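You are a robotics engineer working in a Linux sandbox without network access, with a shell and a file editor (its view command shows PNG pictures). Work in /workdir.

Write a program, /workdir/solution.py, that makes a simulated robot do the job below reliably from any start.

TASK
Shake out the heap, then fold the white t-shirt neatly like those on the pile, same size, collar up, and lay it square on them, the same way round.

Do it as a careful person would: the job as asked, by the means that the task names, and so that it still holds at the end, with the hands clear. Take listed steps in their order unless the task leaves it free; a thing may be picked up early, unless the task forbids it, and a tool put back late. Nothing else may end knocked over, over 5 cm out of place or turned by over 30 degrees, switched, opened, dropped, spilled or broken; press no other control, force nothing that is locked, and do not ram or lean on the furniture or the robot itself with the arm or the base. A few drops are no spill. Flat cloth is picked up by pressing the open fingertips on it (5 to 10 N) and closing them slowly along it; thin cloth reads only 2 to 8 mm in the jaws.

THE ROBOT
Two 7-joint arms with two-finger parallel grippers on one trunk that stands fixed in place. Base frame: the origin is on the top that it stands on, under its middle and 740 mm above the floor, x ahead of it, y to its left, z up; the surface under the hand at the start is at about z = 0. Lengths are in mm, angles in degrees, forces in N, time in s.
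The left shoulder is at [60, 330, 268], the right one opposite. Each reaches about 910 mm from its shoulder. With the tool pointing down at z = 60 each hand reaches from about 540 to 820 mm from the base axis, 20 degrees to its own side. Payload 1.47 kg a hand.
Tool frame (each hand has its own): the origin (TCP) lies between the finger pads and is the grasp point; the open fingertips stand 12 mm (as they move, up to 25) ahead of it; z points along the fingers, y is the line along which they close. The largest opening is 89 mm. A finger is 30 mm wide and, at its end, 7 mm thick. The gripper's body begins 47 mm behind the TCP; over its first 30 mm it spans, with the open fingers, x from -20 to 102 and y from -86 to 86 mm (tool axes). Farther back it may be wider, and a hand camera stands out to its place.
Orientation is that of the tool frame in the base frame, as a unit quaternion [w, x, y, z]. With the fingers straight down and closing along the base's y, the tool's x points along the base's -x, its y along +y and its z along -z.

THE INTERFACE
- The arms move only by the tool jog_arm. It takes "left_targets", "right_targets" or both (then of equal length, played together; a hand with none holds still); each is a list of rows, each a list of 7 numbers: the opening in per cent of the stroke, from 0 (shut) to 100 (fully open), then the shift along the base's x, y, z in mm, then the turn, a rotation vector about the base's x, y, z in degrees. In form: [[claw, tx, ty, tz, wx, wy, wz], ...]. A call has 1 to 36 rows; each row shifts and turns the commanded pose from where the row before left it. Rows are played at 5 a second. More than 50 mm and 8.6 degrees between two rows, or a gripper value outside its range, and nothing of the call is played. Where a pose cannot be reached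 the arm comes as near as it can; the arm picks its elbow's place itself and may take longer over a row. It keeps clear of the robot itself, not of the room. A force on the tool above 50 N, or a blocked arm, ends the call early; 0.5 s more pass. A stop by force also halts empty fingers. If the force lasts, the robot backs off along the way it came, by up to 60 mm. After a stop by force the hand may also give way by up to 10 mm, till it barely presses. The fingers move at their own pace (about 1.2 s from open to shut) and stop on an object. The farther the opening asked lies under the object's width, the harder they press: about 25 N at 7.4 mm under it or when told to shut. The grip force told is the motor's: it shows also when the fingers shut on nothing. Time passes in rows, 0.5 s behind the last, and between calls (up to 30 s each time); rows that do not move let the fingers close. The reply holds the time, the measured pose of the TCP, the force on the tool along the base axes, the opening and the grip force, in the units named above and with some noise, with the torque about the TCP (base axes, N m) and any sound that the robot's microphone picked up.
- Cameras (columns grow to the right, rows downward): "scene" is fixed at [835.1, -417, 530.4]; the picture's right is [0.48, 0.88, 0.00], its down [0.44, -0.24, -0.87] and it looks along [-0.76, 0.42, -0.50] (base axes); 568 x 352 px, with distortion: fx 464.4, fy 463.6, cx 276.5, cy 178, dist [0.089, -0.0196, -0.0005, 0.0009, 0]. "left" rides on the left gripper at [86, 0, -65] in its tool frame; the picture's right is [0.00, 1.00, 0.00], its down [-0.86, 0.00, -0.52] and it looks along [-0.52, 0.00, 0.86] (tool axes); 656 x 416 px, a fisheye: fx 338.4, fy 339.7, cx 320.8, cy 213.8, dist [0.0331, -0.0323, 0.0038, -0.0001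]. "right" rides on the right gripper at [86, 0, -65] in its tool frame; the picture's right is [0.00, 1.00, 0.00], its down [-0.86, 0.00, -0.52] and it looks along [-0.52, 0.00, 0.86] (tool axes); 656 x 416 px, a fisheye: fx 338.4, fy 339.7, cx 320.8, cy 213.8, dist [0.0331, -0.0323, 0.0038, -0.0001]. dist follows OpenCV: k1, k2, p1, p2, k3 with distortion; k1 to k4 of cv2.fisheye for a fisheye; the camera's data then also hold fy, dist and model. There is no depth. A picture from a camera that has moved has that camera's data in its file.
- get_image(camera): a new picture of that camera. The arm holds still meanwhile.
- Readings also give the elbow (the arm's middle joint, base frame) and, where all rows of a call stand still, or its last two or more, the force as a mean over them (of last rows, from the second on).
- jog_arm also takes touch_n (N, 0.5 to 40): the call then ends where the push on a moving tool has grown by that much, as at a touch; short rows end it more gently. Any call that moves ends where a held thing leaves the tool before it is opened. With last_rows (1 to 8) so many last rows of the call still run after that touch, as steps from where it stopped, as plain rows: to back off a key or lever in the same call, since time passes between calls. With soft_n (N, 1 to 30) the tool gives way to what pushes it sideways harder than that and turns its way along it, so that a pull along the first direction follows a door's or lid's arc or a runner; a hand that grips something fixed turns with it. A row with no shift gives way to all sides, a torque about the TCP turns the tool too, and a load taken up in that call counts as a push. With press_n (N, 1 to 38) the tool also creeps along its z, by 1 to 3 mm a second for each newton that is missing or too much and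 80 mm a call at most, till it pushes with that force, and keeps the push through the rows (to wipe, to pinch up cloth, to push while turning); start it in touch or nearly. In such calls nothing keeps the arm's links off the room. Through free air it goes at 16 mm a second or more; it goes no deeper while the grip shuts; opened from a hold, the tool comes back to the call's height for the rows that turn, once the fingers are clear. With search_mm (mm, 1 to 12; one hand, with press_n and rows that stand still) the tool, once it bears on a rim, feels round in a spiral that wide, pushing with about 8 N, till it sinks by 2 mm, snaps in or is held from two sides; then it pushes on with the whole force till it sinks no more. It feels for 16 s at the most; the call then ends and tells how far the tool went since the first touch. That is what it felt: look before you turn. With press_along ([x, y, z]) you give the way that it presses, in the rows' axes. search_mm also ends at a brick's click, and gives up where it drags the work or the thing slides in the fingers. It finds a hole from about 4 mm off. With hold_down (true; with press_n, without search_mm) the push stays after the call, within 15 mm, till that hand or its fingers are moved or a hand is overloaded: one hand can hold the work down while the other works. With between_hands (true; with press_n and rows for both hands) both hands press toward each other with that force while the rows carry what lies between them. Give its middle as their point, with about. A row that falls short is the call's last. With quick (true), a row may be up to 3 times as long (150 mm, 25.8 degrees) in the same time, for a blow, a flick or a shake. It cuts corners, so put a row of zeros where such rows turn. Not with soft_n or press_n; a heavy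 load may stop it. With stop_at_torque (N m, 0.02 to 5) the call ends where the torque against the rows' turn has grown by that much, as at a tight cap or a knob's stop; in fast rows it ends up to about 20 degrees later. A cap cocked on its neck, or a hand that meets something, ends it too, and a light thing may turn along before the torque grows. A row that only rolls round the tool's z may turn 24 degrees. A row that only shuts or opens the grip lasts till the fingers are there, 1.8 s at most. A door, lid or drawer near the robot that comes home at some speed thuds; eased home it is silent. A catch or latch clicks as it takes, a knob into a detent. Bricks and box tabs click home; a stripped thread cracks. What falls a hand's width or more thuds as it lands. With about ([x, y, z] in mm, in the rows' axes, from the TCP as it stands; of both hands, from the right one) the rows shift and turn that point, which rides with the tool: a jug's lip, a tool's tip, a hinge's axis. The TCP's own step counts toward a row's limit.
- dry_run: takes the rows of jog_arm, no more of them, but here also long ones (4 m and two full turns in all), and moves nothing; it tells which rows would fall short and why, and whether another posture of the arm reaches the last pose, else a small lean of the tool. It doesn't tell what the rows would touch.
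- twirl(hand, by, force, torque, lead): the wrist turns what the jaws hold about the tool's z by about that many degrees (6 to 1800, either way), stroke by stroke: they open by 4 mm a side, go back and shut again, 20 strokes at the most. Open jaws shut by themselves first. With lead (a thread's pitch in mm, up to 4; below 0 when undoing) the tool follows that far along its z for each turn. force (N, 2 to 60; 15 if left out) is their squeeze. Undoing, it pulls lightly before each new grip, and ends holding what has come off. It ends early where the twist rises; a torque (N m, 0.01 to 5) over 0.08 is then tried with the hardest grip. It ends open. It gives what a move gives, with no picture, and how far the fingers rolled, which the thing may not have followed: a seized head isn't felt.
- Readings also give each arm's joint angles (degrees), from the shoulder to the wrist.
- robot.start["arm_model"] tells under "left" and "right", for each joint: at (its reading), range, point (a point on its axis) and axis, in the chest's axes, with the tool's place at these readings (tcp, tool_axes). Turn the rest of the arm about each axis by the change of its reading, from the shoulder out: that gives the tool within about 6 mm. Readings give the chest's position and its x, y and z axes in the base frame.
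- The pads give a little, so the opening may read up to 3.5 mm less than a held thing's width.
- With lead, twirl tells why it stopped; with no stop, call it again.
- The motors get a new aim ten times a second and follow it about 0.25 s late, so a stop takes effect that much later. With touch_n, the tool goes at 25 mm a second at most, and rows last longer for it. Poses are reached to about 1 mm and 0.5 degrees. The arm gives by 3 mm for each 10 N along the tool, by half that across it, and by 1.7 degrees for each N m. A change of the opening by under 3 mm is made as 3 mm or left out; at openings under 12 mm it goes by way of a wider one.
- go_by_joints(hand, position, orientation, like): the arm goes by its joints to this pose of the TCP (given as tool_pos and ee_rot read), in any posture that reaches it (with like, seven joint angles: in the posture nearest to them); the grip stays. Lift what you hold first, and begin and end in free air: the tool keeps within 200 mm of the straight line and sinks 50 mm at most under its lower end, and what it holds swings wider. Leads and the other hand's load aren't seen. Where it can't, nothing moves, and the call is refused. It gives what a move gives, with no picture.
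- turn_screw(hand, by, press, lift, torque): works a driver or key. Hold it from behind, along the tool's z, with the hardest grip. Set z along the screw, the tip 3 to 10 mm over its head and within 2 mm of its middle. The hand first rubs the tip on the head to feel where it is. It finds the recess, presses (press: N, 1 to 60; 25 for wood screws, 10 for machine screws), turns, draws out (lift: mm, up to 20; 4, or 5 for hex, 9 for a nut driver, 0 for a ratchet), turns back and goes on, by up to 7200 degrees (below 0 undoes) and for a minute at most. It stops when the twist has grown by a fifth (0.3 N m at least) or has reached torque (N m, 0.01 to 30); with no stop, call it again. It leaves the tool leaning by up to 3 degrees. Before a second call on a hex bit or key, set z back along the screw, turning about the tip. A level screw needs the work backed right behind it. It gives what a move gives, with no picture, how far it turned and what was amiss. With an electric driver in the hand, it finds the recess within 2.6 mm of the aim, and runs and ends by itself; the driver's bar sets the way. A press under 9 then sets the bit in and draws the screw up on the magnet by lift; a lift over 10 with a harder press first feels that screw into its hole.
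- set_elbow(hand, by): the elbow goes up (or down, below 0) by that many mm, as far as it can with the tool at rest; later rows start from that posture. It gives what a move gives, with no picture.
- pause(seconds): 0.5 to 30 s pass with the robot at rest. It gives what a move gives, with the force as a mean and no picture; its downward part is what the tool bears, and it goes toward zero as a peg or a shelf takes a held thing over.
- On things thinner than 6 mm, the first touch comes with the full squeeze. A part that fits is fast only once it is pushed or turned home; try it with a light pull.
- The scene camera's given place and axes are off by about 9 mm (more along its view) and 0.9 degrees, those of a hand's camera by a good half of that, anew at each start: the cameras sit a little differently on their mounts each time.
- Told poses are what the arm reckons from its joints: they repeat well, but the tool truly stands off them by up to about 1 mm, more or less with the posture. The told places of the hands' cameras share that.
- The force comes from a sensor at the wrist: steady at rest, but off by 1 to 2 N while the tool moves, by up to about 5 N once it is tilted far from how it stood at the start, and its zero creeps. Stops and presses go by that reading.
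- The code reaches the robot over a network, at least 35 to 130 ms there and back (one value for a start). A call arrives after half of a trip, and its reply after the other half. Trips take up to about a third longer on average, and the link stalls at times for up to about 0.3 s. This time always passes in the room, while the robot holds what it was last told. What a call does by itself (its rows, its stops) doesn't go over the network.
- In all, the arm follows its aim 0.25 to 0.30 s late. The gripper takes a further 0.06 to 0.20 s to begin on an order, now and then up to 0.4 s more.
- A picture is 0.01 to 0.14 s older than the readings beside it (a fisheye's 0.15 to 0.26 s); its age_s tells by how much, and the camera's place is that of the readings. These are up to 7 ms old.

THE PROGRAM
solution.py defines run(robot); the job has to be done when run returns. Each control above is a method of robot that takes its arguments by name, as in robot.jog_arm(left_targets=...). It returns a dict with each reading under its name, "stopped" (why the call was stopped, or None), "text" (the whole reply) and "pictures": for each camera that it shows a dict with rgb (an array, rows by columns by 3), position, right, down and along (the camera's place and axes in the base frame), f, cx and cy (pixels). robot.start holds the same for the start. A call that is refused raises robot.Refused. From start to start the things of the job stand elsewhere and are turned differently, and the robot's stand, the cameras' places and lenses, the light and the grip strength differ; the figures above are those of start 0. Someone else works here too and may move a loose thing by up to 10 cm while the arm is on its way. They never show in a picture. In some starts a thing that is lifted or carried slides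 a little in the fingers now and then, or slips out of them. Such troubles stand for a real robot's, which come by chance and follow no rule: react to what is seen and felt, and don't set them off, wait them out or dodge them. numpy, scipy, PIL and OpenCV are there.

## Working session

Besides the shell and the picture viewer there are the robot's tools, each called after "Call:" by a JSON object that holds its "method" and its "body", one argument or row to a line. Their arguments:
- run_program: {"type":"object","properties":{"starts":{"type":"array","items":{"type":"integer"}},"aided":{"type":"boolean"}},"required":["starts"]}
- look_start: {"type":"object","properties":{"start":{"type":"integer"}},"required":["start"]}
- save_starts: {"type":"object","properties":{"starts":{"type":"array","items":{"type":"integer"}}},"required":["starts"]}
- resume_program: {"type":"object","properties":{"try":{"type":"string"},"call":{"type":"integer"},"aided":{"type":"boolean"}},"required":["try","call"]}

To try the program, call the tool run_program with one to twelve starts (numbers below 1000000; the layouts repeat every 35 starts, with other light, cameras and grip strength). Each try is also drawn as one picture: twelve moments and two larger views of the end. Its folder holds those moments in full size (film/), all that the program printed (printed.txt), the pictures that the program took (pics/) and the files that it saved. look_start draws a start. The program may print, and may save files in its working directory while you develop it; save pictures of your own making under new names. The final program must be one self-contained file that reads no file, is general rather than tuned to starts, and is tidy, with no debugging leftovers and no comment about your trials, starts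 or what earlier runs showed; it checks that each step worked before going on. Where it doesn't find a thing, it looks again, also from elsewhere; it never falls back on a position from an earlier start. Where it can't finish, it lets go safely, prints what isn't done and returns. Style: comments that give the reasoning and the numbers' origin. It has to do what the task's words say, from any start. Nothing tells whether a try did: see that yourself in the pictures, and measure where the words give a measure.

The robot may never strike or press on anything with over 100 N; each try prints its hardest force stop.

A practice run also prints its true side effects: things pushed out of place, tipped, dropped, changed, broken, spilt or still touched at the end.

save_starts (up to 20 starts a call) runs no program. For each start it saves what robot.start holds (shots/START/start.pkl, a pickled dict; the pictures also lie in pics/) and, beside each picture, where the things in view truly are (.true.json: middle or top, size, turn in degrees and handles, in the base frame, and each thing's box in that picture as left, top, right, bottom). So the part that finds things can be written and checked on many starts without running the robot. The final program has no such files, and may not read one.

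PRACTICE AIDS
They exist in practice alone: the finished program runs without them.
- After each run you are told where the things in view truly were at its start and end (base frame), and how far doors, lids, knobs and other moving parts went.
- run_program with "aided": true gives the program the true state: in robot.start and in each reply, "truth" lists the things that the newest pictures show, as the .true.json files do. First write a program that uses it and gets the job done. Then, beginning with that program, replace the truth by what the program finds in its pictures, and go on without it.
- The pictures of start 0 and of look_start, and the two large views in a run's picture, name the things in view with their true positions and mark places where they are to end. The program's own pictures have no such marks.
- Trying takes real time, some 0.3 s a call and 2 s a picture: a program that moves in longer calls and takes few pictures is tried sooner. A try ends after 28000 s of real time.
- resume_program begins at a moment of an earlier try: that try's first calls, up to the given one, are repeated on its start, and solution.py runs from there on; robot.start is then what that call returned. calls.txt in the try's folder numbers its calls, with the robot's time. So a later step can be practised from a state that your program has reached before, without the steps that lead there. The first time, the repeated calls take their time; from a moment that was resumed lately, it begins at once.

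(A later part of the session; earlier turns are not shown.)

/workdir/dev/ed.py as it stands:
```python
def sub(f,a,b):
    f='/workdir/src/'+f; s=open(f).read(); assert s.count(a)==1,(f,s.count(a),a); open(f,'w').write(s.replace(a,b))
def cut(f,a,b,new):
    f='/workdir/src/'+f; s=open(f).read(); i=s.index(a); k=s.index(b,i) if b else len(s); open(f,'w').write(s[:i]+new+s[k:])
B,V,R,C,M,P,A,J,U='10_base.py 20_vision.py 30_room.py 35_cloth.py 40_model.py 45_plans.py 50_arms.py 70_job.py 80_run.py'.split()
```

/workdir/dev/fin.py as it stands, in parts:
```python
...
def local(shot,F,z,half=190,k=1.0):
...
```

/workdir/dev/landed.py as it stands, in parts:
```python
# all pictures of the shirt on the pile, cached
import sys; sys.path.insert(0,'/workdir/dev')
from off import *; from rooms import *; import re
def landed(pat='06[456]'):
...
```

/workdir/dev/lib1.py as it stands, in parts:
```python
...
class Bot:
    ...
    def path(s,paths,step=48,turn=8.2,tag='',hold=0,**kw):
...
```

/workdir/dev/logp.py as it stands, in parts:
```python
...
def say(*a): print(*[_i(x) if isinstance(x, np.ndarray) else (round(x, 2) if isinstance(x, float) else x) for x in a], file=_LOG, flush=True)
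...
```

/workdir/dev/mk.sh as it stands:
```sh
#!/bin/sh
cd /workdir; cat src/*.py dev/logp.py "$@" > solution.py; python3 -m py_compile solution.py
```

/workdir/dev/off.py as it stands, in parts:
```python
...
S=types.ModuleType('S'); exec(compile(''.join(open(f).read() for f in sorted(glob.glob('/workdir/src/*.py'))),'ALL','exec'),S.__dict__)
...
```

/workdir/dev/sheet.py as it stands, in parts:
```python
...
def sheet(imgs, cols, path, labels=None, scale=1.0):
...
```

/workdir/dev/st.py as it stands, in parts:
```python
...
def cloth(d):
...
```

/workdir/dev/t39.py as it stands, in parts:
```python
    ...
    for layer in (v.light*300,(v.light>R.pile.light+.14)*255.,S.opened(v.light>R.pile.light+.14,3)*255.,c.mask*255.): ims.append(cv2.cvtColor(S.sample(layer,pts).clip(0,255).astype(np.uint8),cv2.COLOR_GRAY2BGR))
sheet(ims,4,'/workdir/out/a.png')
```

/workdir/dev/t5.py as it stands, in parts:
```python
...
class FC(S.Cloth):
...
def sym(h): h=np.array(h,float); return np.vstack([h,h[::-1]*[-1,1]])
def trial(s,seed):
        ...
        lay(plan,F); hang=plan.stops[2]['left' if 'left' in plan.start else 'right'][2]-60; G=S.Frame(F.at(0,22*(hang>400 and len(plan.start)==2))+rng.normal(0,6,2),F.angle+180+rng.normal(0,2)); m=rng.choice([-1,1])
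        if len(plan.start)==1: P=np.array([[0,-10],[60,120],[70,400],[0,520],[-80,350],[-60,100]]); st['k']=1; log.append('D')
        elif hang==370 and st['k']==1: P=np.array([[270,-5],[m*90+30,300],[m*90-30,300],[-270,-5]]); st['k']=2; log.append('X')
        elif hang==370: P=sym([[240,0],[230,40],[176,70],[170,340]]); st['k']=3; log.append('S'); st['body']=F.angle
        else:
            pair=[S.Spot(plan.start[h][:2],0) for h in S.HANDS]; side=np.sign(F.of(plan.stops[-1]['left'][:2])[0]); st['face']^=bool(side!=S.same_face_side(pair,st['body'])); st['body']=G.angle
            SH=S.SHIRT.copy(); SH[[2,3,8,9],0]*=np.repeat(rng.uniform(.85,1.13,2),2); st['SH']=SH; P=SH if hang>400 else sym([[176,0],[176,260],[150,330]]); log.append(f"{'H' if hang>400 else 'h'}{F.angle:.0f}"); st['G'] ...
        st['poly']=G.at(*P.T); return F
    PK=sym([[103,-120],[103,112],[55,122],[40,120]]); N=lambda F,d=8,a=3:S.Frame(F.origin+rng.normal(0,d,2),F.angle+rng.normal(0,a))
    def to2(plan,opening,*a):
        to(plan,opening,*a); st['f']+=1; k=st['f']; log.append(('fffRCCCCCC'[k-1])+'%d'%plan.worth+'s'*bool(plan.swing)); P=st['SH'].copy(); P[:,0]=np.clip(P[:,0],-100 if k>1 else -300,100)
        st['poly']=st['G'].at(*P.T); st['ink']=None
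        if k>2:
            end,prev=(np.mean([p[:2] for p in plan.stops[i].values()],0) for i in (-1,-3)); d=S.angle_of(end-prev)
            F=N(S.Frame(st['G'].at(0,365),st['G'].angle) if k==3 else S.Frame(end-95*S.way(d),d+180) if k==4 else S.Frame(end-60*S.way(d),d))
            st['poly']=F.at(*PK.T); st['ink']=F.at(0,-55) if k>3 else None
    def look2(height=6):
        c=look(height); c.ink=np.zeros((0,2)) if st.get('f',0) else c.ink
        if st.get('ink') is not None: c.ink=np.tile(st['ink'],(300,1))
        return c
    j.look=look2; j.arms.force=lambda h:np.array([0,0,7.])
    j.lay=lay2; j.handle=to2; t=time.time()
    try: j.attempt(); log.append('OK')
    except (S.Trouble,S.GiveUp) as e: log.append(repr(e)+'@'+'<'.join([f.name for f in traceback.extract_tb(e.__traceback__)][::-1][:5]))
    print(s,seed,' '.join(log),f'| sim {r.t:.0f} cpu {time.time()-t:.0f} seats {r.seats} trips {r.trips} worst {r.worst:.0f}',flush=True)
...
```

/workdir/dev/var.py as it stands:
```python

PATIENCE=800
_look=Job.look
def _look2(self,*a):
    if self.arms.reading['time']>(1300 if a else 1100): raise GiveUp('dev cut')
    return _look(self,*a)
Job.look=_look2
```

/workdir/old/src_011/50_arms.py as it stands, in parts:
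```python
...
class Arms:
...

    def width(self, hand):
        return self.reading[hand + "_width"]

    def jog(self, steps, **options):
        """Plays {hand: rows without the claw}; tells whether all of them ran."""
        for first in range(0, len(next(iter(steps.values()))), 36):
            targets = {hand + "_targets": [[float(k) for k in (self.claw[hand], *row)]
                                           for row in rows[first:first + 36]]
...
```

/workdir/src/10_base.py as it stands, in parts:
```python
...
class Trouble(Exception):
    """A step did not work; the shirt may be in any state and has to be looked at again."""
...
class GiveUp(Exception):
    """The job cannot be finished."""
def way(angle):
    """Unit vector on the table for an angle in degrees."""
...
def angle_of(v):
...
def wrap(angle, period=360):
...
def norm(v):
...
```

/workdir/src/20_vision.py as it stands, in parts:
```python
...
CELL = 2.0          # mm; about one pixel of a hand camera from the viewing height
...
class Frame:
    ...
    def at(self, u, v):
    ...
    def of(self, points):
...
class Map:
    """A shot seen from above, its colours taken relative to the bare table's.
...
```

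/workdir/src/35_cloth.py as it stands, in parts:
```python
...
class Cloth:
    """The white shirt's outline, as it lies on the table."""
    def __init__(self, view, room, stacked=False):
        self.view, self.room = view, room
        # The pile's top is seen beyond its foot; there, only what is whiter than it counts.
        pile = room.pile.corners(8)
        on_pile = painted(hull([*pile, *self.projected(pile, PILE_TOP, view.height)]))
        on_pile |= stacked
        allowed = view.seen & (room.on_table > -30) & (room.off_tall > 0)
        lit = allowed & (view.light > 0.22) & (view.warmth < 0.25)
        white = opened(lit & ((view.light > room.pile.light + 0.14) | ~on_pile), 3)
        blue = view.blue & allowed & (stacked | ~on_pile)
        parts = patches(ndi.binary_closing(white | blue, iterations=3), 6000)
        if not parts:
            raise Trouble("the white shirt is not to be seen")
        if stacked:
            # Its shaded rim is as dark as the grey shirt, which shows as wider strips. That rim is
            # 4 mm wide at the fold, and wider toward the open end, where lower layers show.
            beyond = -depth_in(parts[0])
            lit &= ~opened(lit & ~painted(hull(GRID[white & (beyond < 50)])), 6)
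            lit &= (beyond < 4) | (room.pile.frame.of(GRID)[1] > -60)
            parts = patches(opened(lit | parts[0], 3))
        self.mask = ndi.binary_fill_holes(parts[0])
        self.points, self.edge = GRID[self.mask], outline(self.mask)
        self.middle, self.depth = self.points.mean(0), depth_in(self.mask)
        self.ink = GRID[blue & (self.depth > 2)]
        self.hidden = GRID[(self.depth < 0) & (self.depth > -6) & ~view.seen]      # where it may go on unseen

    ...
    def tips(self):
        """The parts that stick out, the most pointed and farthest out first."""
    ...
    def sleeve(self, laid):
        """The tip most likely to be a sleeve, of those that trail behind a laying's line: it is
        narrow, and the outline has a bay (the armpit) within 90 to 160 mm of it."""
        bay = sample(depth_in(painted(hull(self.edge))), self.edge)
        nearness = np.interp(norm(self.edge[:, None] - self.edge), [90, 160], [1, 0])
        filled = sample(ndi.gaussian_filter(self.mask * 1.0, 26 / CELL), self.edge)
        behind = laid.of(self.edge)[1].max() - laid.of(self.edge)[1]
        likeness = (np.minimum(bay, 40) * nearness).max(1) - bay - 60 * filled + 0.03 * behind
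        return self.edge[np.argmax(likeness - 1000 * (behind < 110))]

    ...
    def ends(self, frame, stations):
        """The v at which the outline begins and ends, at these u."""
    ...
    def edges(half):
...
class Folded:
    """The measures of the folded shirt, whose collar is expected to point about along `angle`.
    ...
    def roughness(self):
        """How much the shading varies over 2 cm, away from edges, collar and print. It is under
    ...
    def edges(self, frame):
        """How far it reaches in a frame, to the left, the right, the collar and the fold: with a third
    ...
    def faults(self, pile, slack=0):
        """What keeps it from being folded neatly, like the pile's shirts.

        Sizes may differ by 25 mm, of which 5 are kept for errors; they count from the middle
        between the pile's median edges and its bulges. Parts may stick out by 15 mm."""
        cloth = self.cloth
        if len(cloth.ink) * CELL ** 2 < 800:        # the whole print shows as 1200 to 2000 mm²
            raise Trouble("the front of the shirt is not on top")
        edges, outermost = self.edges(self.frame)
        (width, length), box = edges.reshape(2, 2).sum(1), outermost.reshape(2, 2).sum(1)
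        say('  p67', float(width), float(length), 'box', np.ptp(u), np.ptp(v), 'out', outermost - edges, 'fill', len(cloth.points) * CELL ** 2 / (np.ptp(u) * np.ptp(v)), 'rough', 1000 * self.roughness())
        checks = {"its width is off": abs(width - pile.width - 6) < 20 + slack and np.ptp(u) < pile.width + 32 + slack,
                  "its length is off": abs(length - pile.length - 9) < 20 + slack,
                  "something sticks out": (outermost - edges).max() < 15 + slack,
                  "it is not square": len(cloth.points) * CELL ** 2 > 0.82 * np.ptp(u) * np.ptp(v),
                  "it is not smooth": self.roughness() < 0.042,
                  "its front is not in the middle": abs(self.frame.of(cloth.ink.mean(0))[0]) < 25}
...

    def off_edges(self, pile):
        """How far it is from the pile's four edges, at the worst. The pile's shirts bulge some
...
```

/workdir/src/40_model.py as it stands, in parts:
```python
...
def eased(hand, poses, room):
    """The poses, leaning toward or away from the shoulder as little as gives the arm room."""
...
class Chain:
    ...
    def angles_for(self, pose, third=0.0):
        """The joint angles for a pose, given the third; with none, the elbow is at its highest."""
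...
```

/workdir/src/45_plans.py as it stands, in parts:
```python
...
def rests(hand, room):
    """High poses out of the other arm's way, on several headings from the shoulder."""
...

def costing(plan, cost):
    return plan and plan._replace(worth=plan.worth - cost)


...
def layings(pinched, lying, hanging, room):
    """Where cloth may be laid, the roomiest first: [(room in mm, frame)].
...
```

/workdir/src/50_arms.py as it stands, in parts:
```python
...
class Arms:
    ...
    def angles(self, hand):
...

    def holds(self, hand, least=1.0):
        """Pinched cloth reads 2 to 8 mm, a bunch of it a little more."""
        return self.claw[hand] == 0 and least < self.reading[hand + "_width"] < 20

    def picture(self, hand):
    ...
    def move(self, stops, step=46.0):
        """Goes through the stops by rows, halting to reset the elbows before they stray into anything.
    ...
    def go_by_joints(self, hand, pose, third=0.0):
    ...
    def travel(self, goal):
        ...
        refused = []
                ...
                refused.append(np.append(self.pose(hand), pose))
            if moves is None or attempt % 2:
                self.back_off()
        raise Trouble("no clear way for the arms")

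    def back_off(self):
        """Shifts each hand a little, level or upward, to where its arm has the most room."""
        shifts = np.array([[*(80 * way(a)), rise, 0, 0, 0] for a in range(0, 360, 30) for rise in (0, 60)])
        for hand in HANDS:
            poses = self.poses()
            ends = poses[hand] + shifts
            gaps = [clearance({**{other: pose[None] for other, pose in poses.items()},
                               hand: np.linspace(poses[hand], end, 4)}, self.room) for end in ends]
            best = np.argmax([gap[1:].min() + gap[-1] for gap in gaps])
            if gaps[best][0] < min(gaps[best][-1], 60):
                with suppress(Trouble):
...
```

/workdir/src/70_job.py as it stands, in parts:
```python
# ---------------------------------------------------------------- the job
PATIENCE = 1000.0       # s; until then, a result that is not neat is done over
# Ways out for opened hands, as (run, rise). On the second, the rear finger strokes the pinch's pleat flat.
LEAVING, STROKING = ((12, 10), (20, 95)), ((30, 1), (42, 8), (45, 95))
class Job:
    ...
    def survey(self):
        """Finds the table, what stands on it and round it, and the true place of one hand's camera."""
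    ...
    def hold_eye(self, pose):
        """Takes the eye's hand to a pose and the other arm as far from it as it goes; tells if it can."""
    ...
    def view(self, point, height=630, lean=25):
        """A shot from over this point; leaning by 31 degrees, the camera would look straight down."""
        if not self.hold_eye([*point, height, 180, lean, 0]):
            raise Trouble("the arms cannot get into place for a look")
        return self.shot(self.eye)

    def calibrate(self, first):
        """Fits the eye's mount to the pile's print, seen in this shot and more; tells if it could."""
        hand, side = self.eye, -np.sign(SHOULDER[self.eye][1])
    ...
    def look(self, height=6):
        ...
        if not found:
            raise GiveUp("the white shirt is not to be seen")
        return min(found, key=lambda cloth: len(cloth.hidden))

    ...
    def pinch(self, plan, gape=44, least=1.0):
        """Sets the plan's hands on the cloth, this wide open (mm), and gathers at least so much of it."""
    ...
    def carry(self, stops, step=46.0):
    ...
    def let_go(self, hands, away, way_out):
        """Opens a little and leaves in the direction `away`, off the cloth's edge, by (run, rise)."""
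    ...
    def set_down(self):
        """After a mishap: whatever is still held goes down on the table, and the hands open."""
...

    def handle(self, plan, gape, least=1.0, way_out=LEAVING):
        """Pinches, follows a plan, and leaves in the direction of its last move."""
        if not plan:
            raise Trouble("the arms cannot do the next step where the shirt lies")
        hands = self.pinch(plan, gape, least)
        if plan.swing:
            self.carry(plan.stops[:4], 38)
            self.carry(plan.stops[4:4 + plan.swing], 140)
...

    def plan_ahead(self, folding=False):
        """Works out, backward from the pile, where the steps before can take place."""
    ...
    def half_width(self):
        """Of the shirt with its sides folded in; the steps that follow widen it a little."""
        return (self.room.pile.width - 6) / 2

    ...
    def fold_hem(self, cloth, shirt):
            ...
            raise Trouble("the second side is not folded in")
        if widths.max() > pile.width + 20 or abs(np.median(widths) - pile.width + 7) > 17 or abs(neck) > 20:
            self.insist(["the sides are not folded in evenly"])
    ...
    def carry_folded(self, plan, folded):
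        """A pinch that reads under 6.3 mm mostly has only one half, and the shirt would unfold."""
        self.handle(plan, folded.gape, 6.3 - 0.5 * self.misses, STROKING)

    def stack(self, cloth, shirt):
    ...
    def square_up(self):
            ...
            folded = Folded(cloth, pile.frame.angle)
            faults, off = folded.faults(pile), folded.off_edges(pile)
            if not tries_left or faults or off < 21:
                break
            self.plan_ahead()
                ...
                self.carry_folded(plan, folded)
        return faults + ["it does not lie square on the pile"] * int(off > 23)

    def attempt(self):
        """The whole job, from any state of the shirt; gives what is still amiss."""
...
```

```bash
cd /workdir; export OMP_NUM_THREADS=1 OPENBLAS_NUM_THREADS=1; python3 - <<'E'
import sys; sys.path.insert(0,'/workdir/dev')
from ed import *
cut(C,"        say('  p67',",None,'''        say('  p67', float(width), float(length), 'box', box, 'out', outermost - edges, 'fill', len(cloth.points) * CELL ** 2 / box.prod(), 'rough', 1000 * self.roughness())
        checks = {"its width is off": abs(width - pile.width - 6) < 20 + slack and box[0] < pile.width + 32 + slack,
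                  "its length is off": abs(length - pile.length - 9) < 20 + slack,
                  "something sticks out": (outermost - edges).max() < 15 + slack,
                  "it is not square": len(cloth.points) * CELL ** 2 > 0.82 * box.prod(),
                  "it is not smooth": self.roughness() < 0.042,
                  "its front is not in the middle": abs(self.frame.of(cloth.ink.mean(0))[0]) < 25}
        return [fault for fault, fine in checks.items() if not fine]

    def lies_square(self, pile):
        """Whether its edges lie at the pile's: within 25 mm, of which 7 are kept for errors and for
        a turn of up to 6 degrees. The pile's shirts bulge beyond their median edges, by 5 mm
        at the sides, 8 at the fold and 13 at the collar's tips."""
        off = self.edges(pile.frame) - np.repeat([pile.width, pile.length], 2) / 2 - [[4, 4, 6, 7], [7, 7, 13, 9]]
        left, right = self.cloth.ends(pile.frame, [70, -70])[0]
        turns = [wrap(self.frame.angle - pile.frame.angle), angle_of([140, right - left])]      # of sides and fold
        say('  off', off, 'turn', turns[0], np.array(pile.frame.of(self.frame.origin)), float(turns[1]))
        return np.abs(off).max() < 18 and np.abs(turns).max() < 6
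''')
sub(J,'PATIENCE = 1000.0 ','PATIENCE = 1500.0 ')
sub(J,'''        """A shot from over this point; leaning by 31 degrees, the camera would look straight down."""
        if not self.hold_eye([*point, height, 180, lean, 0]):
''','''        """A shot from over this point; leaning by 31 degrees, the camera would look straight down.

        Where the arm would have to lean far to get that high, it stays lower."""
        poses = np.array([[*point, min(height, most), 180, lean, 0] for most in (630, 560, 490)], float)
        strain = np.maximum(norm(eased(self.eye, poses, self.room) - poses), 20)
        if not self.hold_eye(poses[strain.argmin()]):
''')
sub(J,'raise GiveUp("the white shirt is not to be seen")','raise Trouble("the white shirt is not to be seen")')
sub(J,'''of it."""
        hands = list(plan.start)
''','''of it."""
        if not plan:
            raise Trouble("the arms cannot do the next step where the shirt lies")
        hands = list(plan.start)
''')
cut(J,'    def handle(self','    def plan_ahead','''    def handle(self, plan, gape, least=1.0, way_out=LEAVING):
        """Pinches, follows a plan, and leaves in the direction of its last move."""
        hands = self.pinch(plan, gape, least)
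        self.carry(plan.stops, 38)
        self.let_go(hands, last_direction(plan), way_out)

''')
sub(J,'''        self.handle(plan, folded.gape, 6.3 - 0.5 * self.misses, STROKING)
''','''        hands = self.pinch(plan, folded.gape, 6.3 - 0.5 * self.misses)
        away = last_direction(plan)
        # Cloth that the jaws have spanned but not gathered hangs down with the rest, and a short
        # shirt keeps its pleats. The last stops make up for both, by a fit to measured layings.
        for hand in hands:
            slack = 0.43 * (folded.gape - 68) - 3.9 * (self.arms.width(hand) - 7.6) + 0.35 * (folded.length - 230)
            for stop, share in zip(plan.stops[-4:], (0.6, 1, 1, 1)):
                shift = share * np.clip(slack, -22, 15) * way(away)
                stop[hand] = eased(hand, stop[hand] + [*shift, 0, 0, 0, 0], self.room)
        if plan.swing:
            self.carry(plan.stops[:4], 38)
            self.carry(plan.stops[4:4 + plan.swing], 140)
        self.carry(plan.stops[4 + plan.swing if plan.swing else 0:], 38)
        self.let_go(hands, away, STROKING)
''')
sub(J,'''            faults, off = folded.faults(pile), folded.off_edges(pile)
            if not tries_left or faults or off < 21:
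''','''            faults, square = folded.faults(pile), folded.lies_square(pile)
            if not tries_left or faults or square:
''')
sub(J,'''["it does not lie square on the pile"] * int(off > 23)''','''([] if square else ["it does not lie square on the pile"])''')
sub(J,'(self.room.pile.width - 6) / 2','(self.room.pile.width - 9) / 2')
sub(J,'abs(np.median(widths) - pile.width + 7) > 17','abs(np.median(widths) - pile.width + 8) > 17')
sub(A,'''    def holds(self, hand, least=1.0):
        """Pinched cloth reads 2 to 8 mm, a bunch of it a little more."""
        return self.claw[hand] == 0 and least < self.reading[hand + "_width"] < 20
''','''    def width(self, hand):
        return self.reading[hand + "_width"]

    def holds(self, hand, least=1.0):
        """Pinched cloth reads 2 to 8 mm, a bunch of it a little more."""
        return self.claw[hand] == 0 and least < self.width(hand) < 20
''')
sub(A,'''            if moves is None or attempt % 2:
                self.back_off()
        raise Trouble("no clear way for the arms")
''','''            if moves is None or attempt % 2:
                self.back_off()
            if moves is None and attempt == 2:
                self.unwind()
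        raise Trouble("no clear way for the arms")

    def unwind(self):
        """go_by_joints may end in another posture than was asked for, from which `route` finds
        no way. Such an arm is left to seek its own way to a rest."""
        for hand, pose in self.poses().items():
            if np.abs(self.angles(hand) - self.chains[hand].angles_for(pose)).max() > 20:
                with suppress(self.robot.Refused):
                    self.go_by_joints(hand, rests(hand, self.room)[0])
''')
sub(P,'''def costing(plan, cost):''','''def last_direction(plan):
    return angle_of(sum(plan.stops[-1][hand] - plan.stops[-3][hand] for hand in plan.start))


def costing(plan, cost):''')
E
cat > src/80_run.py <<'E'


def run(robot):
    job = Job(robot)
    # An outline of an unforeseen shape makes the fits to it raise the last three.
    setbacks = (Trouble, robot.Refused, ValueError, TypeError, IndexError)
    try:
        job.survey()
        for attempts_left in range(11, -1, -1):
            try:
                faults = job.attempt()
                print("Not done well: " + ", ".join(faults) if faults else "The shirt lies folded on the pile.")
                return
            except setbacks as trouble:
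                if not attempts_left or job.arms.reading["time"] > PATIENCE + 300:
                    raise
                print(f"Starting over: {trouble}")
                say('TROUBLE', __import__('traceback').format_exc()[-500:])
                with suppress(*setbacks):
                    job.set_down()
    except (GiveUp, *setbacks) as reason:
        say('STOP', __import__('traceback').format_exc()[-500:])
        if job.room and job.room.pile:
            with suppress(*setbacks):
                job.set_down()
        print(f"Not done: the shirt is not folded on the pile ({reason}).")
E
cat > dev/t40.py <<'E'
from landed import *; from fin import local
ims=[]; out=[]; S.say=lambda *a:out.append(' '.join(str(np.round(x).astype(int).tolist()).replace(' ','') if isinstance(x,np.ndarray) else (f'{x:.2f}' if 0<x<1 else f'{x:.0f}') if isinstance(x,float) else str(x) for x in a))
for key,shot,R in landed(sys.argv[1]):
    c=S.Cloth(S.Map(shot,54,R.table),R,True); P=R.pile; F=S.Folded(c,P.frame.angle); out.clear()
    try: f=F.faults(P)
    except Exception as e: continue
    sq=F.lies_square(P); print(key,*out,sq,[x[4:12] for x in f])
    im,to=local(shot,P.frame,54,160,1.); cv2.polylines(im,[to(c.edge)],True,(0,255,0),1); cv2.polylines(im,[to(P.frame.at(np.array([-1,1,1,-1])*107.5,np.array([-1,-1,1,1])*122))],True,(0,0,255),1); cv2.putText(im,key+(' OK' if sq and not f else ''),(2,14),0,.5,(0,255,255),1); ims.append(im)
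sheet(ims,7,'/workdir/out/a.png')
E
cd dev; python3 t40.py '06[56]' | cut -c1-220
```

```text
065:37@273   p67 224 231 box [227,247] out [2,1,14,2] fill 0.91 rough 14   off [[13,5,-4,1],[11,6,10,1]] turn -4 [5,-4] -4 True []
065:38@199   p67 232 218 box [235,235] out [1,1,15,3] fill 0.90 rough 17   off [[16,7,-7,-9],[14,6,-3,-7]] turn -3 [5,-1] -3 True ['width is']
065:44@202   p67 241 218 box [246,236] out [3,3,13,5] fill 0.87 rough 19   off [[16,14,-15,-7],[15,16,-2,-2]] turn 2 [0,-5] 4 True ['width is']
065:45@201   p67 208 228 box [215,239] out [3,4,8,3] fill 0.90 rough 13   off [[1,-1,-1,-8],[1,0,1,-7]] turn 0.12 [1,1] 3 True []
065:68@169   p67 216 236 box [230,247] out [1,13,7,3] fill 0.89 rough 22   off [[14,-8,-2,1],[14,-1,-2,4]] turn 2 [11,-2] 4 True []
065:92@217   p67 214 228 box [217,243] out [1,2,12,3] fill 0.91 rough 25   off [[8,-6,8,-14],[9,-5,15,-13]] turn -2 [7,10] -2 True []
066:117@174   p67 218 238 box [235,252] out [2,15,10,4] fill 0.86 rough 14   off [[-2,14,-14,17],[-2,17,-15,22]] turn 7 [-6,-18] 5 False ['width is', 'thing st']
066:117@377   p67 196 232 box [202,242] out [2,4,9,1] fill 0.90 rough 8   off [[-8,-6,-8,4],[-8,-5,-5,3]] turn 0.32 [0,-7] 3 True []
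066:123@180   p67 216 233 box [219,249] out [1,2,12,4] fill 0.90 rough 13   off [[11,-6,0,-6],[9,-7,4,-5]] turn -1 [8,2] 1 True []
066:125@159   p67 231 236 box [235,248] out [3,1,11,1] fill 0.90 rough 15   off [[17,3,-11,8],[16,2,-7,7]] turn -1 [7,-12] 0.82 True ['width is']
066:125@447   p67 209 228 box [215,237] out [1,5,8,1] fill 0.91 rough 16   off [[3,-4,14,-26],[1,-2,16,-26]] turn -0 [4,18] -1 False []
066:125@462   p67 212 225 box [216,233] out [2,3,7,1] fill 0.93 rough 14   off [[3,0,10,-24],[1,0,10,-23]] turn -1 [1,15] -3 False []
066:129@218   p67 224 236 box [228,250] out [1,3,12,2] fill 0.89 rough 18   off [[6,11,10,-12],[4,11,15,-12]] turn 0.62 [-2,10] -1 True []
066:131@267   p67 215 231 box [223,242] out [3,5,8,3] fill 0.88 rough 11   off [[-6,12,4,-8],[-7,19,6,-4]] turn 4 [-9,4] 6 False []
066:131@281   p67 222 229 box [228,242] out [2,4,12,2] fill 0.88 rough 12   off [[2,10,10,-16],[1,17,12,-13]] turn 3 [-4,12] 5 True []
066:132@461   p67 220 228 box [223,252] out [2,2,18,6] fill 0.86 rough 15   off [[10,4,-21,9],[10,4,-13,9]] turn -4 [1,-19] 0.82 False ['thing st']
066:134@265   p67 209 230 box [217,239] out [3,5,7,2] fill 0.90 rough 11   off [[7,-6,-4,-4],[5,-2,0,-6]] turn -2 [8,-1] -0 True []
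066:135@234   p67 217 230 box [226,242] out [7,1,9,3] fill 0.89 rough 22   off [[3,7,11,-19],[8,5,12,-19]] turn -2 [-1,14] -1 False []
066:137@221   p67 207 233 box [215,240] out [1,7,6,1] fill 0.91 rough 19   off [[0,-4,-13,8],[2,2,-11,7]] turn 2 [2,-11] 2 True []
```

View /workdir/out/a.png

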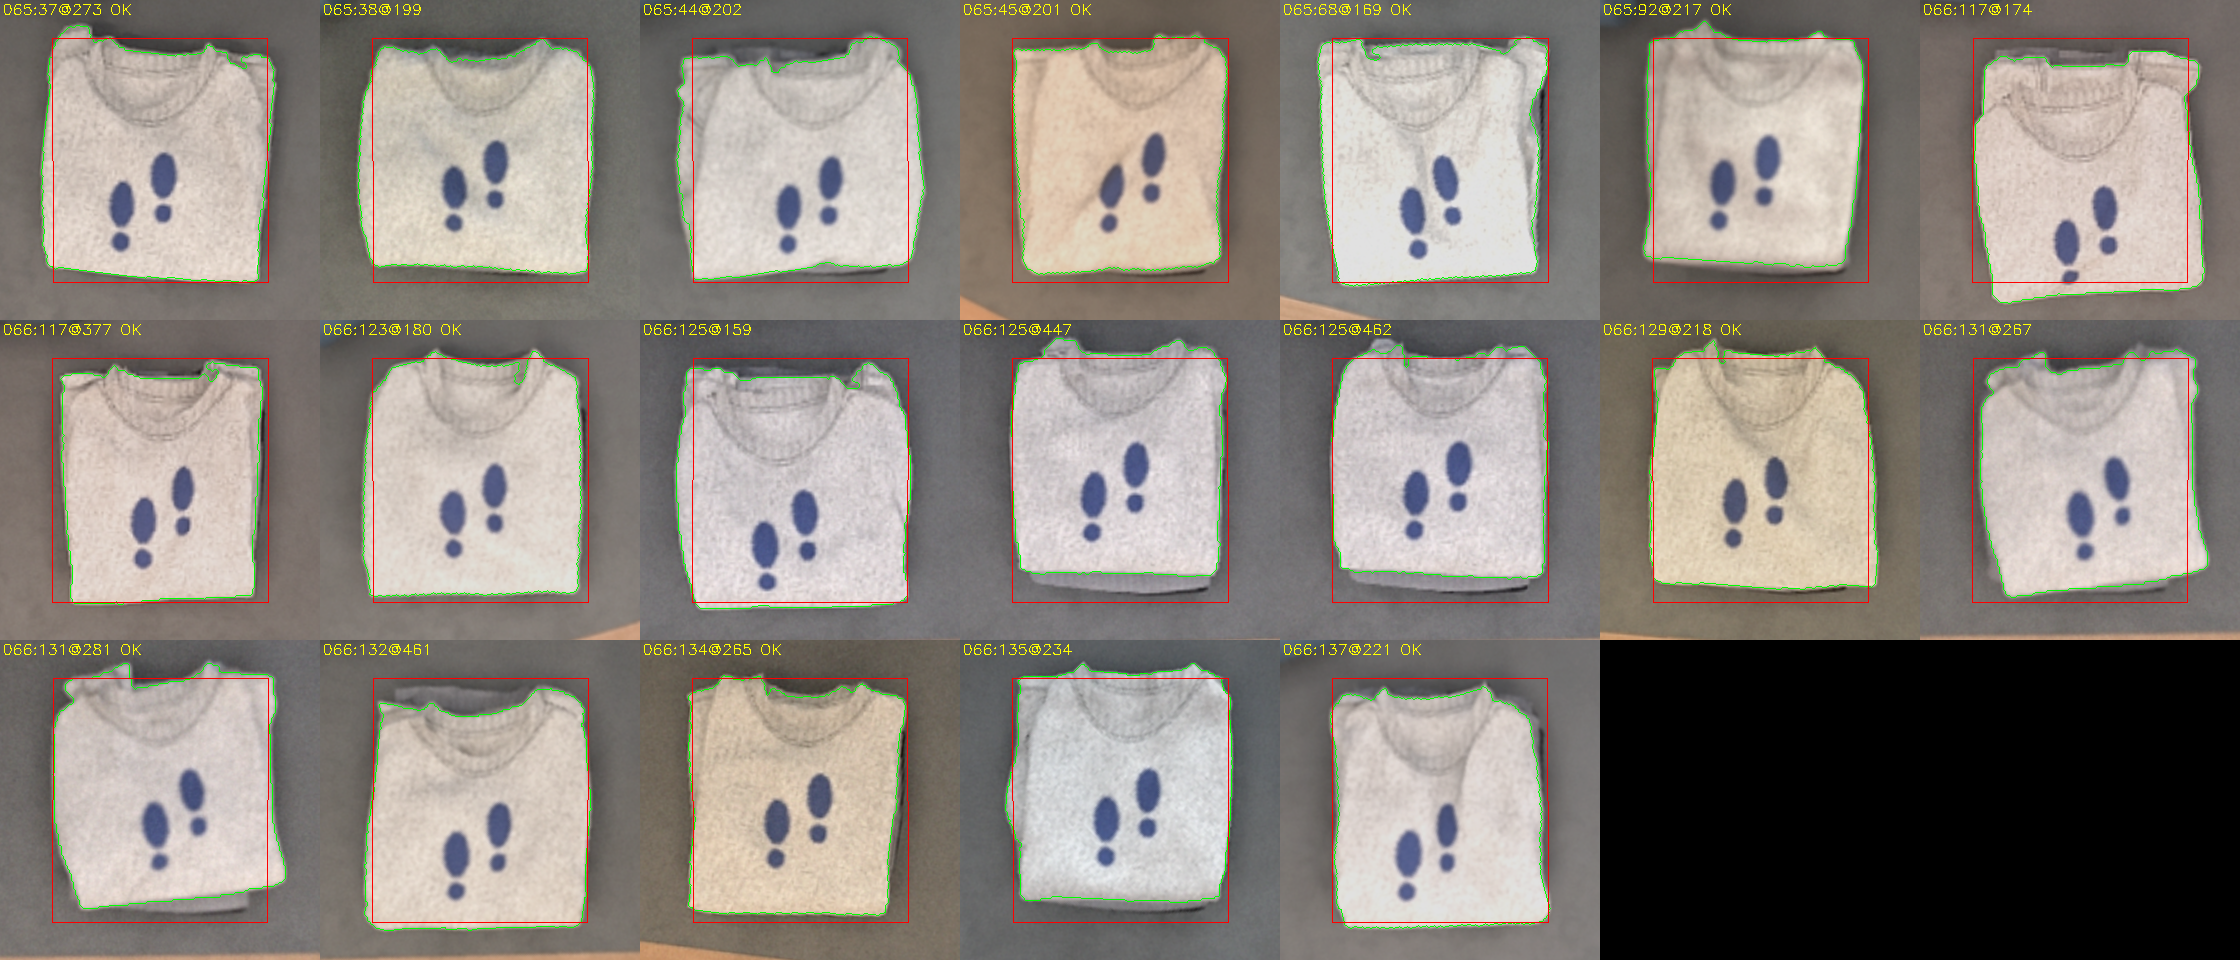

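```bash
cd /workdir; export OMP_NUM_THREADS=1 OPENBLAS_NUM_THREADS=1; python3 - <<'E'
import sys; sys.path.insert(0,'/workdir/dev')
from ed import *
sub(C,'''        """Whether its edges lie at the pile's: within 25 mm, of which 7 are kept for errors and for
        a turn of up to 6 degrees. The pile's shirts bulge beyond their median edges, by 5 mm
        at the sides, 8 at the fold and 13 at the collar's tips."""
''','''        """Whether its edges lie at the pile's: within 25 mm, of which 4 are kept for errors and 1.2
        for each degree that it is turned. The pile's shirts bulge beyond their median edges,
        by some 5 mm at the sides, 8 at the fold and 13 at the collar's tips."""
''')
sub(C,"return np.abs(off).max() < 18 and np.abs(turns).max() < 6","return np.abs(off).max() + 1.2 * np.abs(turns).max() < 21")
s=open('/workdir/dev/t5.py').read()
s=s.replace("    def to2(plan,opening,*a):\n        to(plan,opening,*a);","    cf=j.carry_folded\n    def to2(plan,opening,*a):\n        (cf if isinstance(opening,S.Folded) else to)(plan,opening,*a);").replace("j.handle=to2;","j.handle=j.carry_folded=to2;").replace("P[:,0]=np.clip(P[:,0],-100 if k>1 else -300,100)","P[:,0]=np.clip(P[:,0],-96 if k>1 else -300,96)").replace("PK=sym([[103,-120],[103,112]","PK=sym([[99,-120],[99,112]")
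open('/workdir/dev/t5.py','w').write(s)
E
(timeout 500 python3 dev/t5.py 22:0 8:0 9:0 > /tmp/a.txt 2>&1 &) ; timeout 500 python3 dev/t5.py 6:0 25:0 27:0 2>&1 | cut -c1-220; sleep 5; cut -c1-220 /tmp/a.txt
```

```text
   tight pinch<lay<spread 0/7 -24 plan -24 ['-24 l:pile:fin+@0/2'] [[375, 302, 29, 176, 0, 0], [396, -180, 29, 339, 0, 0]] [[5, -3, 0, 160, 0, 22, 1], [24, 5, 0, 150, 0, 25, -135]]
6 0 D X S S S H20 H240 f-1 f-19 f-14 R-8 C-10 OK | sim 344 cpu 171 seats 9 trips 63 worst -24
25 0 D X S H250 H120 f11 f16 f0 R-6 C-8 OK | sim 265 cpu 100 seats 9 trips 45 worst 0
27 0 D X S H230 H20 f2 f11 f-15 R-6 C-15 OK | sim 290 cpu 130 seats 9 trips 54 worst -8
   tightJ go_by_joints<reset_elbows<carry -18 ['-18 l:room:elb@4/14'] [-29. -69.  27. 130.  26. 117.  -8.] [ 43. -53.   0. 133.   1. 102.  43.]
22 0 D X S H270 H270 f-10 f12 f3 R7 C7 OK | sim 267 cpu 58 seats 3 trips 44 worst -18
8 0 D X S H260 H260 f5 f15 f4 R4 C4 OK | sim 268 cpu 96 seats 5 trips 47 worst 3
   tight let_go<lay<spread 2/3 -11 plan 20 ['-11 l:room:elb@1/2'] [[245, 442, 82, 150, -5, -3], [151, -89, 82, 188, 0, 0]] [[-12, -35, -23, 171, -17, 49, -48], [50, -30, 24, 169, 18, 40, 49]]
9 0 D X S H250 H120 f11 f16 f0 R-7 C-9 OK | sim 278 cpu 104 seats 10 trips 46 worst -11
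```

```bash
cd /workdir; cp -r src old/src_067; sed -i 's/PATIENCE=800/PATIENCE=1100/; s/(1300 if a else 1100)/(1600 if a else 1350)/' dev/var.py; dev/mk.sh dev/var.py; tail -8 solution.py
```

```text
Job.survey = _survey2

PATIENCE=1100
_look=Job.look
def _look2(self,*a):
    if self.arms.reading['time']>(1600 if a else 1350): raise GiveUp('dev cut')
    return _look(self,*a)
Job.look=_look2
```

Call:
{"method": "run_program", "body": {
  "starts": [148,151,161,165,168,170,149,159,173,162]
}}

```text
start 148: the program ran to its end; ended at 472 s after 205 calls; force stops 0; side effects: none; picture: runs/067_start148/film.png
truly, at the start (base frame, mm): white t-shirt middle [386.0, -70.0, 36.0], its own corners (two of the hem, then the upper outer ends) [[399.0, -139.0, 2.0], [369.0, -94.0, 2.0], [384.0, 38.0, 1.0], [463.0, -97.0, 11.0]], the middle of its top edge [393.0, -32.0, 40.0], 16% lying open; folded grey t-shirt middle [423.0, -436.0, 31.0], turned 100.0 degrees; folded black t-shirt middle [421.0, -435.0, 10.0], turned 97.0 degrees
truly, at the end (base frame, mm): white t-shirt middle [435.0, -435.0, 55.0], its own corners (two of the hem, then the upper outer ends) [[321.0, -510.0, 52.0], [320.0, -414.0, 52.0], [400.0, -459.0, 63.0], [406.0, -422.0, 54.0]], the middle of its top edge [326.0, -444.0, 56.0], 27% lying open; folded grey t-shirt middle [423.0, -436.0, 31.0], turned 100.0 degrees
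The shirt lies folded on the pile.

start 151: the program ran to its end; ended at 531 s after 244 calls; force stops 0; side effects: none; picture: runs/067_start151/film.png
truly, at the start (base frame, mm): white t-shirt middle [386.0, -70.0, 36.0], its own corners (two of the hem, then the upper outer ends) [[399.0, -139.0, 2.0], [369.0, -94.0, 2.0], [384.0, 38.0, 1.0], [463.0, -97.0, 11.0]], the middle of its top edge [393.0, -32.0, 40.0], 16% lying open; folded grey t-shirt middle [406.0, -427.0, 31.0], turned 95.0 degrees; folded black t-shirt middle [404.0, -422.0, 10.0], turned 92.0 degrees
truly, at the end (base frame, mm): white t-shirt middle [408.0, -420.0, 54.0], its own corners (two of the hem, then the upper outer ends) [[289.0, -488.0, 51.0], [289.0, -384.0, 53.0], [367.0, -377.0, 59.0], [411.0, -401.0, 46.0]], the middle of its top edge [297.0, -442.0, 57.0], 27% lying open; folded grey t-shirt middle [406.0, -427.0, 31.0], turned 95.0 degrees
Starting over: the shirt slipped out of a hand
The shirt lies folded on the pile.

start 161: the program ran to its end; ended at 483 s after 213 calls; force stops 0; side effects: none; picture: runs/067_start161/film.png
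truly, at the start (base frame, mm): white t-shirt middle [386.0, -70.0, 36.0], its own corners (two of the hem, then the upper outer ends) [[399.0, -139.0, 2.0], [369.0, -94.0, 2.0], [384.0, 38.0, 1.0], [463.0, -97.0, 11.0]], the middle of its top edge [393.0, -32.0, 40.0], 16% lying open; folded grey t-shirt middle [427.0, -411.0, 31.0], turned 82.0 degrees; folded black t-shirt middle [431.0, -396.0, 10.0], turned 80.0 degrees
truly, at the end (base frame, mm): white t-shirt middle [448.0, -412.0, 54.0], its own corners (two of the hem, then the upper outer ends) [[315.0, -469.0, 49.0], [340.0, -349.0, 57.0], [426.0, -422.0, 72.0], [411.0, -467.0, 53.0]], the middle of its top edge [338.0, -388.0, 52.0], 27% lying open; folded grey t-shirt middle [427.0, -411.0, 31.0], turned 82.0 degrees
The shirt lies folded on the pile.

start 165: the program ran to its end; ended at 447 s after 196 calls; force stops 0; side effects: none; picture: runs/067_start165/film.png
truly, at the start (base frame, mm): white t-shirt middle [432.0, -148.0, 37.0], its own corners (two of the hem, then the upper outer ends) [[352.0, -144.0, 1.0], [432.0, -125.0, 1.0], [450.0, -249.0, 1.0], [374.0, -77.0, 3.0]], the middle of its top edge [516.0, -208.0, 2.0], 16% lying open; folded grey t-shirt middle [455.0, -481.0, 31.0], turned 87.0 degrees; folded black t-shirt middle [458.0, -470.0, 10.0], turned 85.0 degrees
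truly, at the end (base frame, mm): white t-shirt middle [452.0, -483.0, 55.0], its own corners (two of the hem, then the upper outer ends) [[326.0, -519.0, 43.0], [350.0, -421.0, 46.0], [436.0, -507.0, 57.0], [466.0, -484.0, 57.0]], the middle of its top edge [343.0, -490.0, 54.0], 26% lying open; folded grey t-shirt middle [455.0, -481.0, 31.0], turned 87.0 degrees
The shirt lies folded on the pile.

start 168: the program ran to its end; ended at 531 s after 237 calls; force stops 0; side effects: none; picture: runs/067_start168/film.png
truly, at the start (base frame, mm): white t-shirt middle [131.0, 151.0, 36.0], its own corners (two of the hem, then the upper outer ends) [[92.0, 93.0, 2.0], [103.0, 146.0, 2.0], [206.0, 229.0, 1.0], [167.0, 78.0, 11.0]], the middle of its top edge [164.0, 173.0, 40.0], 16% lying open; folded grey t-shirt middle [343.0, 423.0, 31.0], turned -142.0 degrees; folded black t-shirt middle [331.0, 415.0, 10.0], turned -145.0 degrees
truly, at the end (base frame, mm): white t-shirt middle [358.0, 8.0, 6.0], its own corners (two of the hem, then the upper outer ends) [[73.0, -55.0, 2.0], [215.0, 252.0, 8.0], [584.0, 199.0, 2.0], [374.0, -283.0, 12.0]], the middle of its top edge [429.0, -22.0, 4.0], 81% lying open; folded grey t-shirt middle [343.0, 423.0, 31.0], turned -142.0 degrees; folded black t-shirt middle [331.0, 415.0, 10.0], turned -145.0 degrees
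truly, parts that move: light switch rocker turns from -7 (shut) to 7 (open) degrees: 7 at the start, 7 to 7 on the way, 7 at the end
Starting over: a move ended early (out of reach)
Starting over: a move ended early (out of reach)
Starting over: a move ended early (out of reach)
Starting over: a move ended early (out of reach)
Starting over: a move ended early (out of reach)
Starting over: a move ended early (out of reach)
Starting over: a move ended early (out of reach)
Starting over: a move ended early (out of reach)
Starting over: a move ended early (out of reach)
Starting over: a move ended early (out of reach)
Starting over: a move ended early (out of reach)
Not done: the shirt is not folded on the pile (a move ended early (out of reach)).

start 170: the program ran to its end; ended at 1203 s after 484 calls; force stops 0; side effects: none; picture: runs/067_start170/film.png
truly, at the start (base frame, mm): white t-shirt middle [131.0, 151.0, 36.0], its own corners (two of the hem, then the upper outer ends) [[92.0, 93.0, 2.0], [103.0, 146.0, 2.0], [206.0, 229.0, 1.0], [167.0, 78.0, 11.0]], the middle of its top edge [164.0, 173.0, 40.0], 16% lying open; folded grey t-shirt middle [333.0, 437.0, 31.0], turned -135.0 degrees; folded black t-shirt middle [325.0, 432.0, 10.0], turned -138.0 degrees
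truly, at the end (base frame, mm): white t-shirt middle [329.0, 438.0, 55.0], its own corners (two of the hem, then the upper outer ends) [[443.0, 371.0, 39.0], [376.0, 319.0, 48.0], [349.0, 425.0, 56.0], [334.0, 475.0, 51.0]], the middle of its top edge [402.0, 365.0, 66.0], 25% lying open; folded grey t-shirt middle [324.0, 445.0, 31.0], turned -132.0 degrees
truly, parts that move: light switch rocker turns from -7 (shut) to 7 (open) degrees: 7 at the start, 7 to 7 on the way, 7 at the end; room door lever turns from 0 (shut) to 40 (open) degrees: -0 at the start, -0 to -0 on the way, -0 at the end
Starting over: it does not lie square on the pile
Not done well: it does not lie square on the pile

start 149: the program ran to its end; ended at 1361 s after 599 calls; force stops 0; side effects: none; picture: runs/067_start149/film.png
truly, at the start (base frame, mm): white t-shirt middle [415.0, -50.0, 37.0], its own corners (two of the hem, then the upper outer ends) [[401.0, 19.0, 2.0], [431.0, -26.0, 2.0], [416.0, -158.0, 1.0], [337.0, -23.0, 11.0]], the middle of its top edge [407.0, -89.0, 40.0], 16% lying open; folded grey t-shirt middle [447.0, -481.0, 31.0], turned 80.0 degrees; folded black t-shirt middle [451.0, -467.0, 10.0], turned 77.0 degrees
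truly, at the end (base frame, mm): white t-shirt middle [406.0, 9.0, 6.0], its own corners (two of the hem, then the upper outer ends) [[162.0, -156.0, 10.0], [471.0, -285.0, 11.0], [661.0, 15.0, 25.0], [257.0, 213.0, 25.0]], the middle of its top edge [477.0, 211.0, 3.0], 90% lying open; folded grey t-shirt middle [448.0, -485.0, 31.0], turned 78.0 degrees; folded black t-shirt middle [452.0, -471.0, 10.0], turned 76.0 degrees
Starting over: it does not lie square on the pile
Starting over: something sticks out
Not done: the shirt is not folded on the pile (dev cut).

start 159: the program ran to its end; ended at 798 s after 348 calls; force stops 0; side effects: none; picture: runs/067_start159/film.png
truly, at the start (base frame, mm): white t-shirt middle [415.0, -50.0, 37.0], its own corners (two of the hem, then the upper outer ends) [[401.0, 19.0, 2.0], [431.0, -26.0, 2.0], [416.0, -158.0, 1.0], [337.0, -23.0, 11.0]], the middle of its top edge [407.0, -89.0, 40.0], 16% lying open; folded grey t-shirt middle [454.0, -498.0, 31.0], turned 86.0 degrees; folded black t-shirt middle [457.0, -486.0, 10.0], turned 83.0 degrees
truly, at the end (base frame, mm): white t-shirt middle [472.0, -505.0, 54.0], its own corners (two of the hem, then the upper outer ends) [[334.0, -540.0, 42.0], [355.0, -432.0, 46.0], [476.0, -536.0, 52.0], [467.0, -467.0, 63.0]], the middle of its top edge [356.0, -483.0, 50.0], 27% lying open; folded grey t-shirt middle [454.0, -498.0, 31.0], turned 86.0 degrees
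The shirt lies folded on the pile.

start 173: the program ran to its end; ended at 757 s after 337 calls; force stops 0; side effects: none; picture: runs/067_start173/film.png
truly, at the start (base frame, mm): white t-shirt middle [418.0, -172.0, 37.0], its own corners (two of the hem, then the upper outer ends) [[498.0, -176.0, 1.0], [418.0, -195.0, 1.0], [400.0, -71.0, 1.0], [476.0, -243.0, 3.0]], the middle of its top edge [334.0, -112.0, 2.0], 16% lying open; folded grey t-shirt middle [477.0, -551.0, 31.0], turned 103.0 degrees; folded black t-shirt middle [475.0, -550.0, 10.0], turned 100.0 degrees; washing basket middle [140.0, -675.0, 45.0], turned -5.0 degrees
truly, at the end (base frame, mm): white t-shirt middle [501.0, -542.0, 54.0], its own corners (two of the hem, then the upper outer ends) [[394.0, -652.0, 55.0], [354.0, -507.0, 49.0], [474.0, -511.0, 47.0], [533.0, -574.0, 56.0]], the middle of its top edge [396.0, -574.0, 57.0], 28% lying open; folded grey t-shirt middle [478.0, -554.0, 31.0], turned 103.0 degrees
Starting over: the first side is not folded in straight
The shirt lies folded on the pile.

start 162: the program ran to its end; ended at 519 s after 213 calls; force stops 0; side effects: none; picture: runs/067_start162/film.png
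truly, at the start (base frame, mm): white t-shirt middle [318.0, -22.0, 37.0], its own corners (two of the hem, then the upper outer ends) [[398.0, -26.0, 1.0], [318.0, -45.0, 1.0], [300.0, 79.0, 1.0], [376.0, -93.0, 3.0]], the middle of its top edge [234.0, 38.0, 2.0], 16% lying open; folded grey t-shirt middle [341.0, -323.0, 31.0], turned 93.0 degrees; folded black t-shirt middle [341.0, -317.0, 10.0], turned 91.0 degrees
truly, at the end (base frame, mm): white t-shirt middle [357.0, -313.0, 55.0], its own corners (two of the hem, then the upper outer ends) [[244.0, -355.0, 48.0], [248.0, -284.0, 53.0], [360.0, -311.0, 52.0], [358.0, -277.0, 55.0]], the middle of its top edge [243.0, -336.0, 43.0], 26% lying open; folded grey t-shirt middle [341.0, -323.0, 31.0], turned 93.0 degrees
The shirt lies folded on the pile.
```

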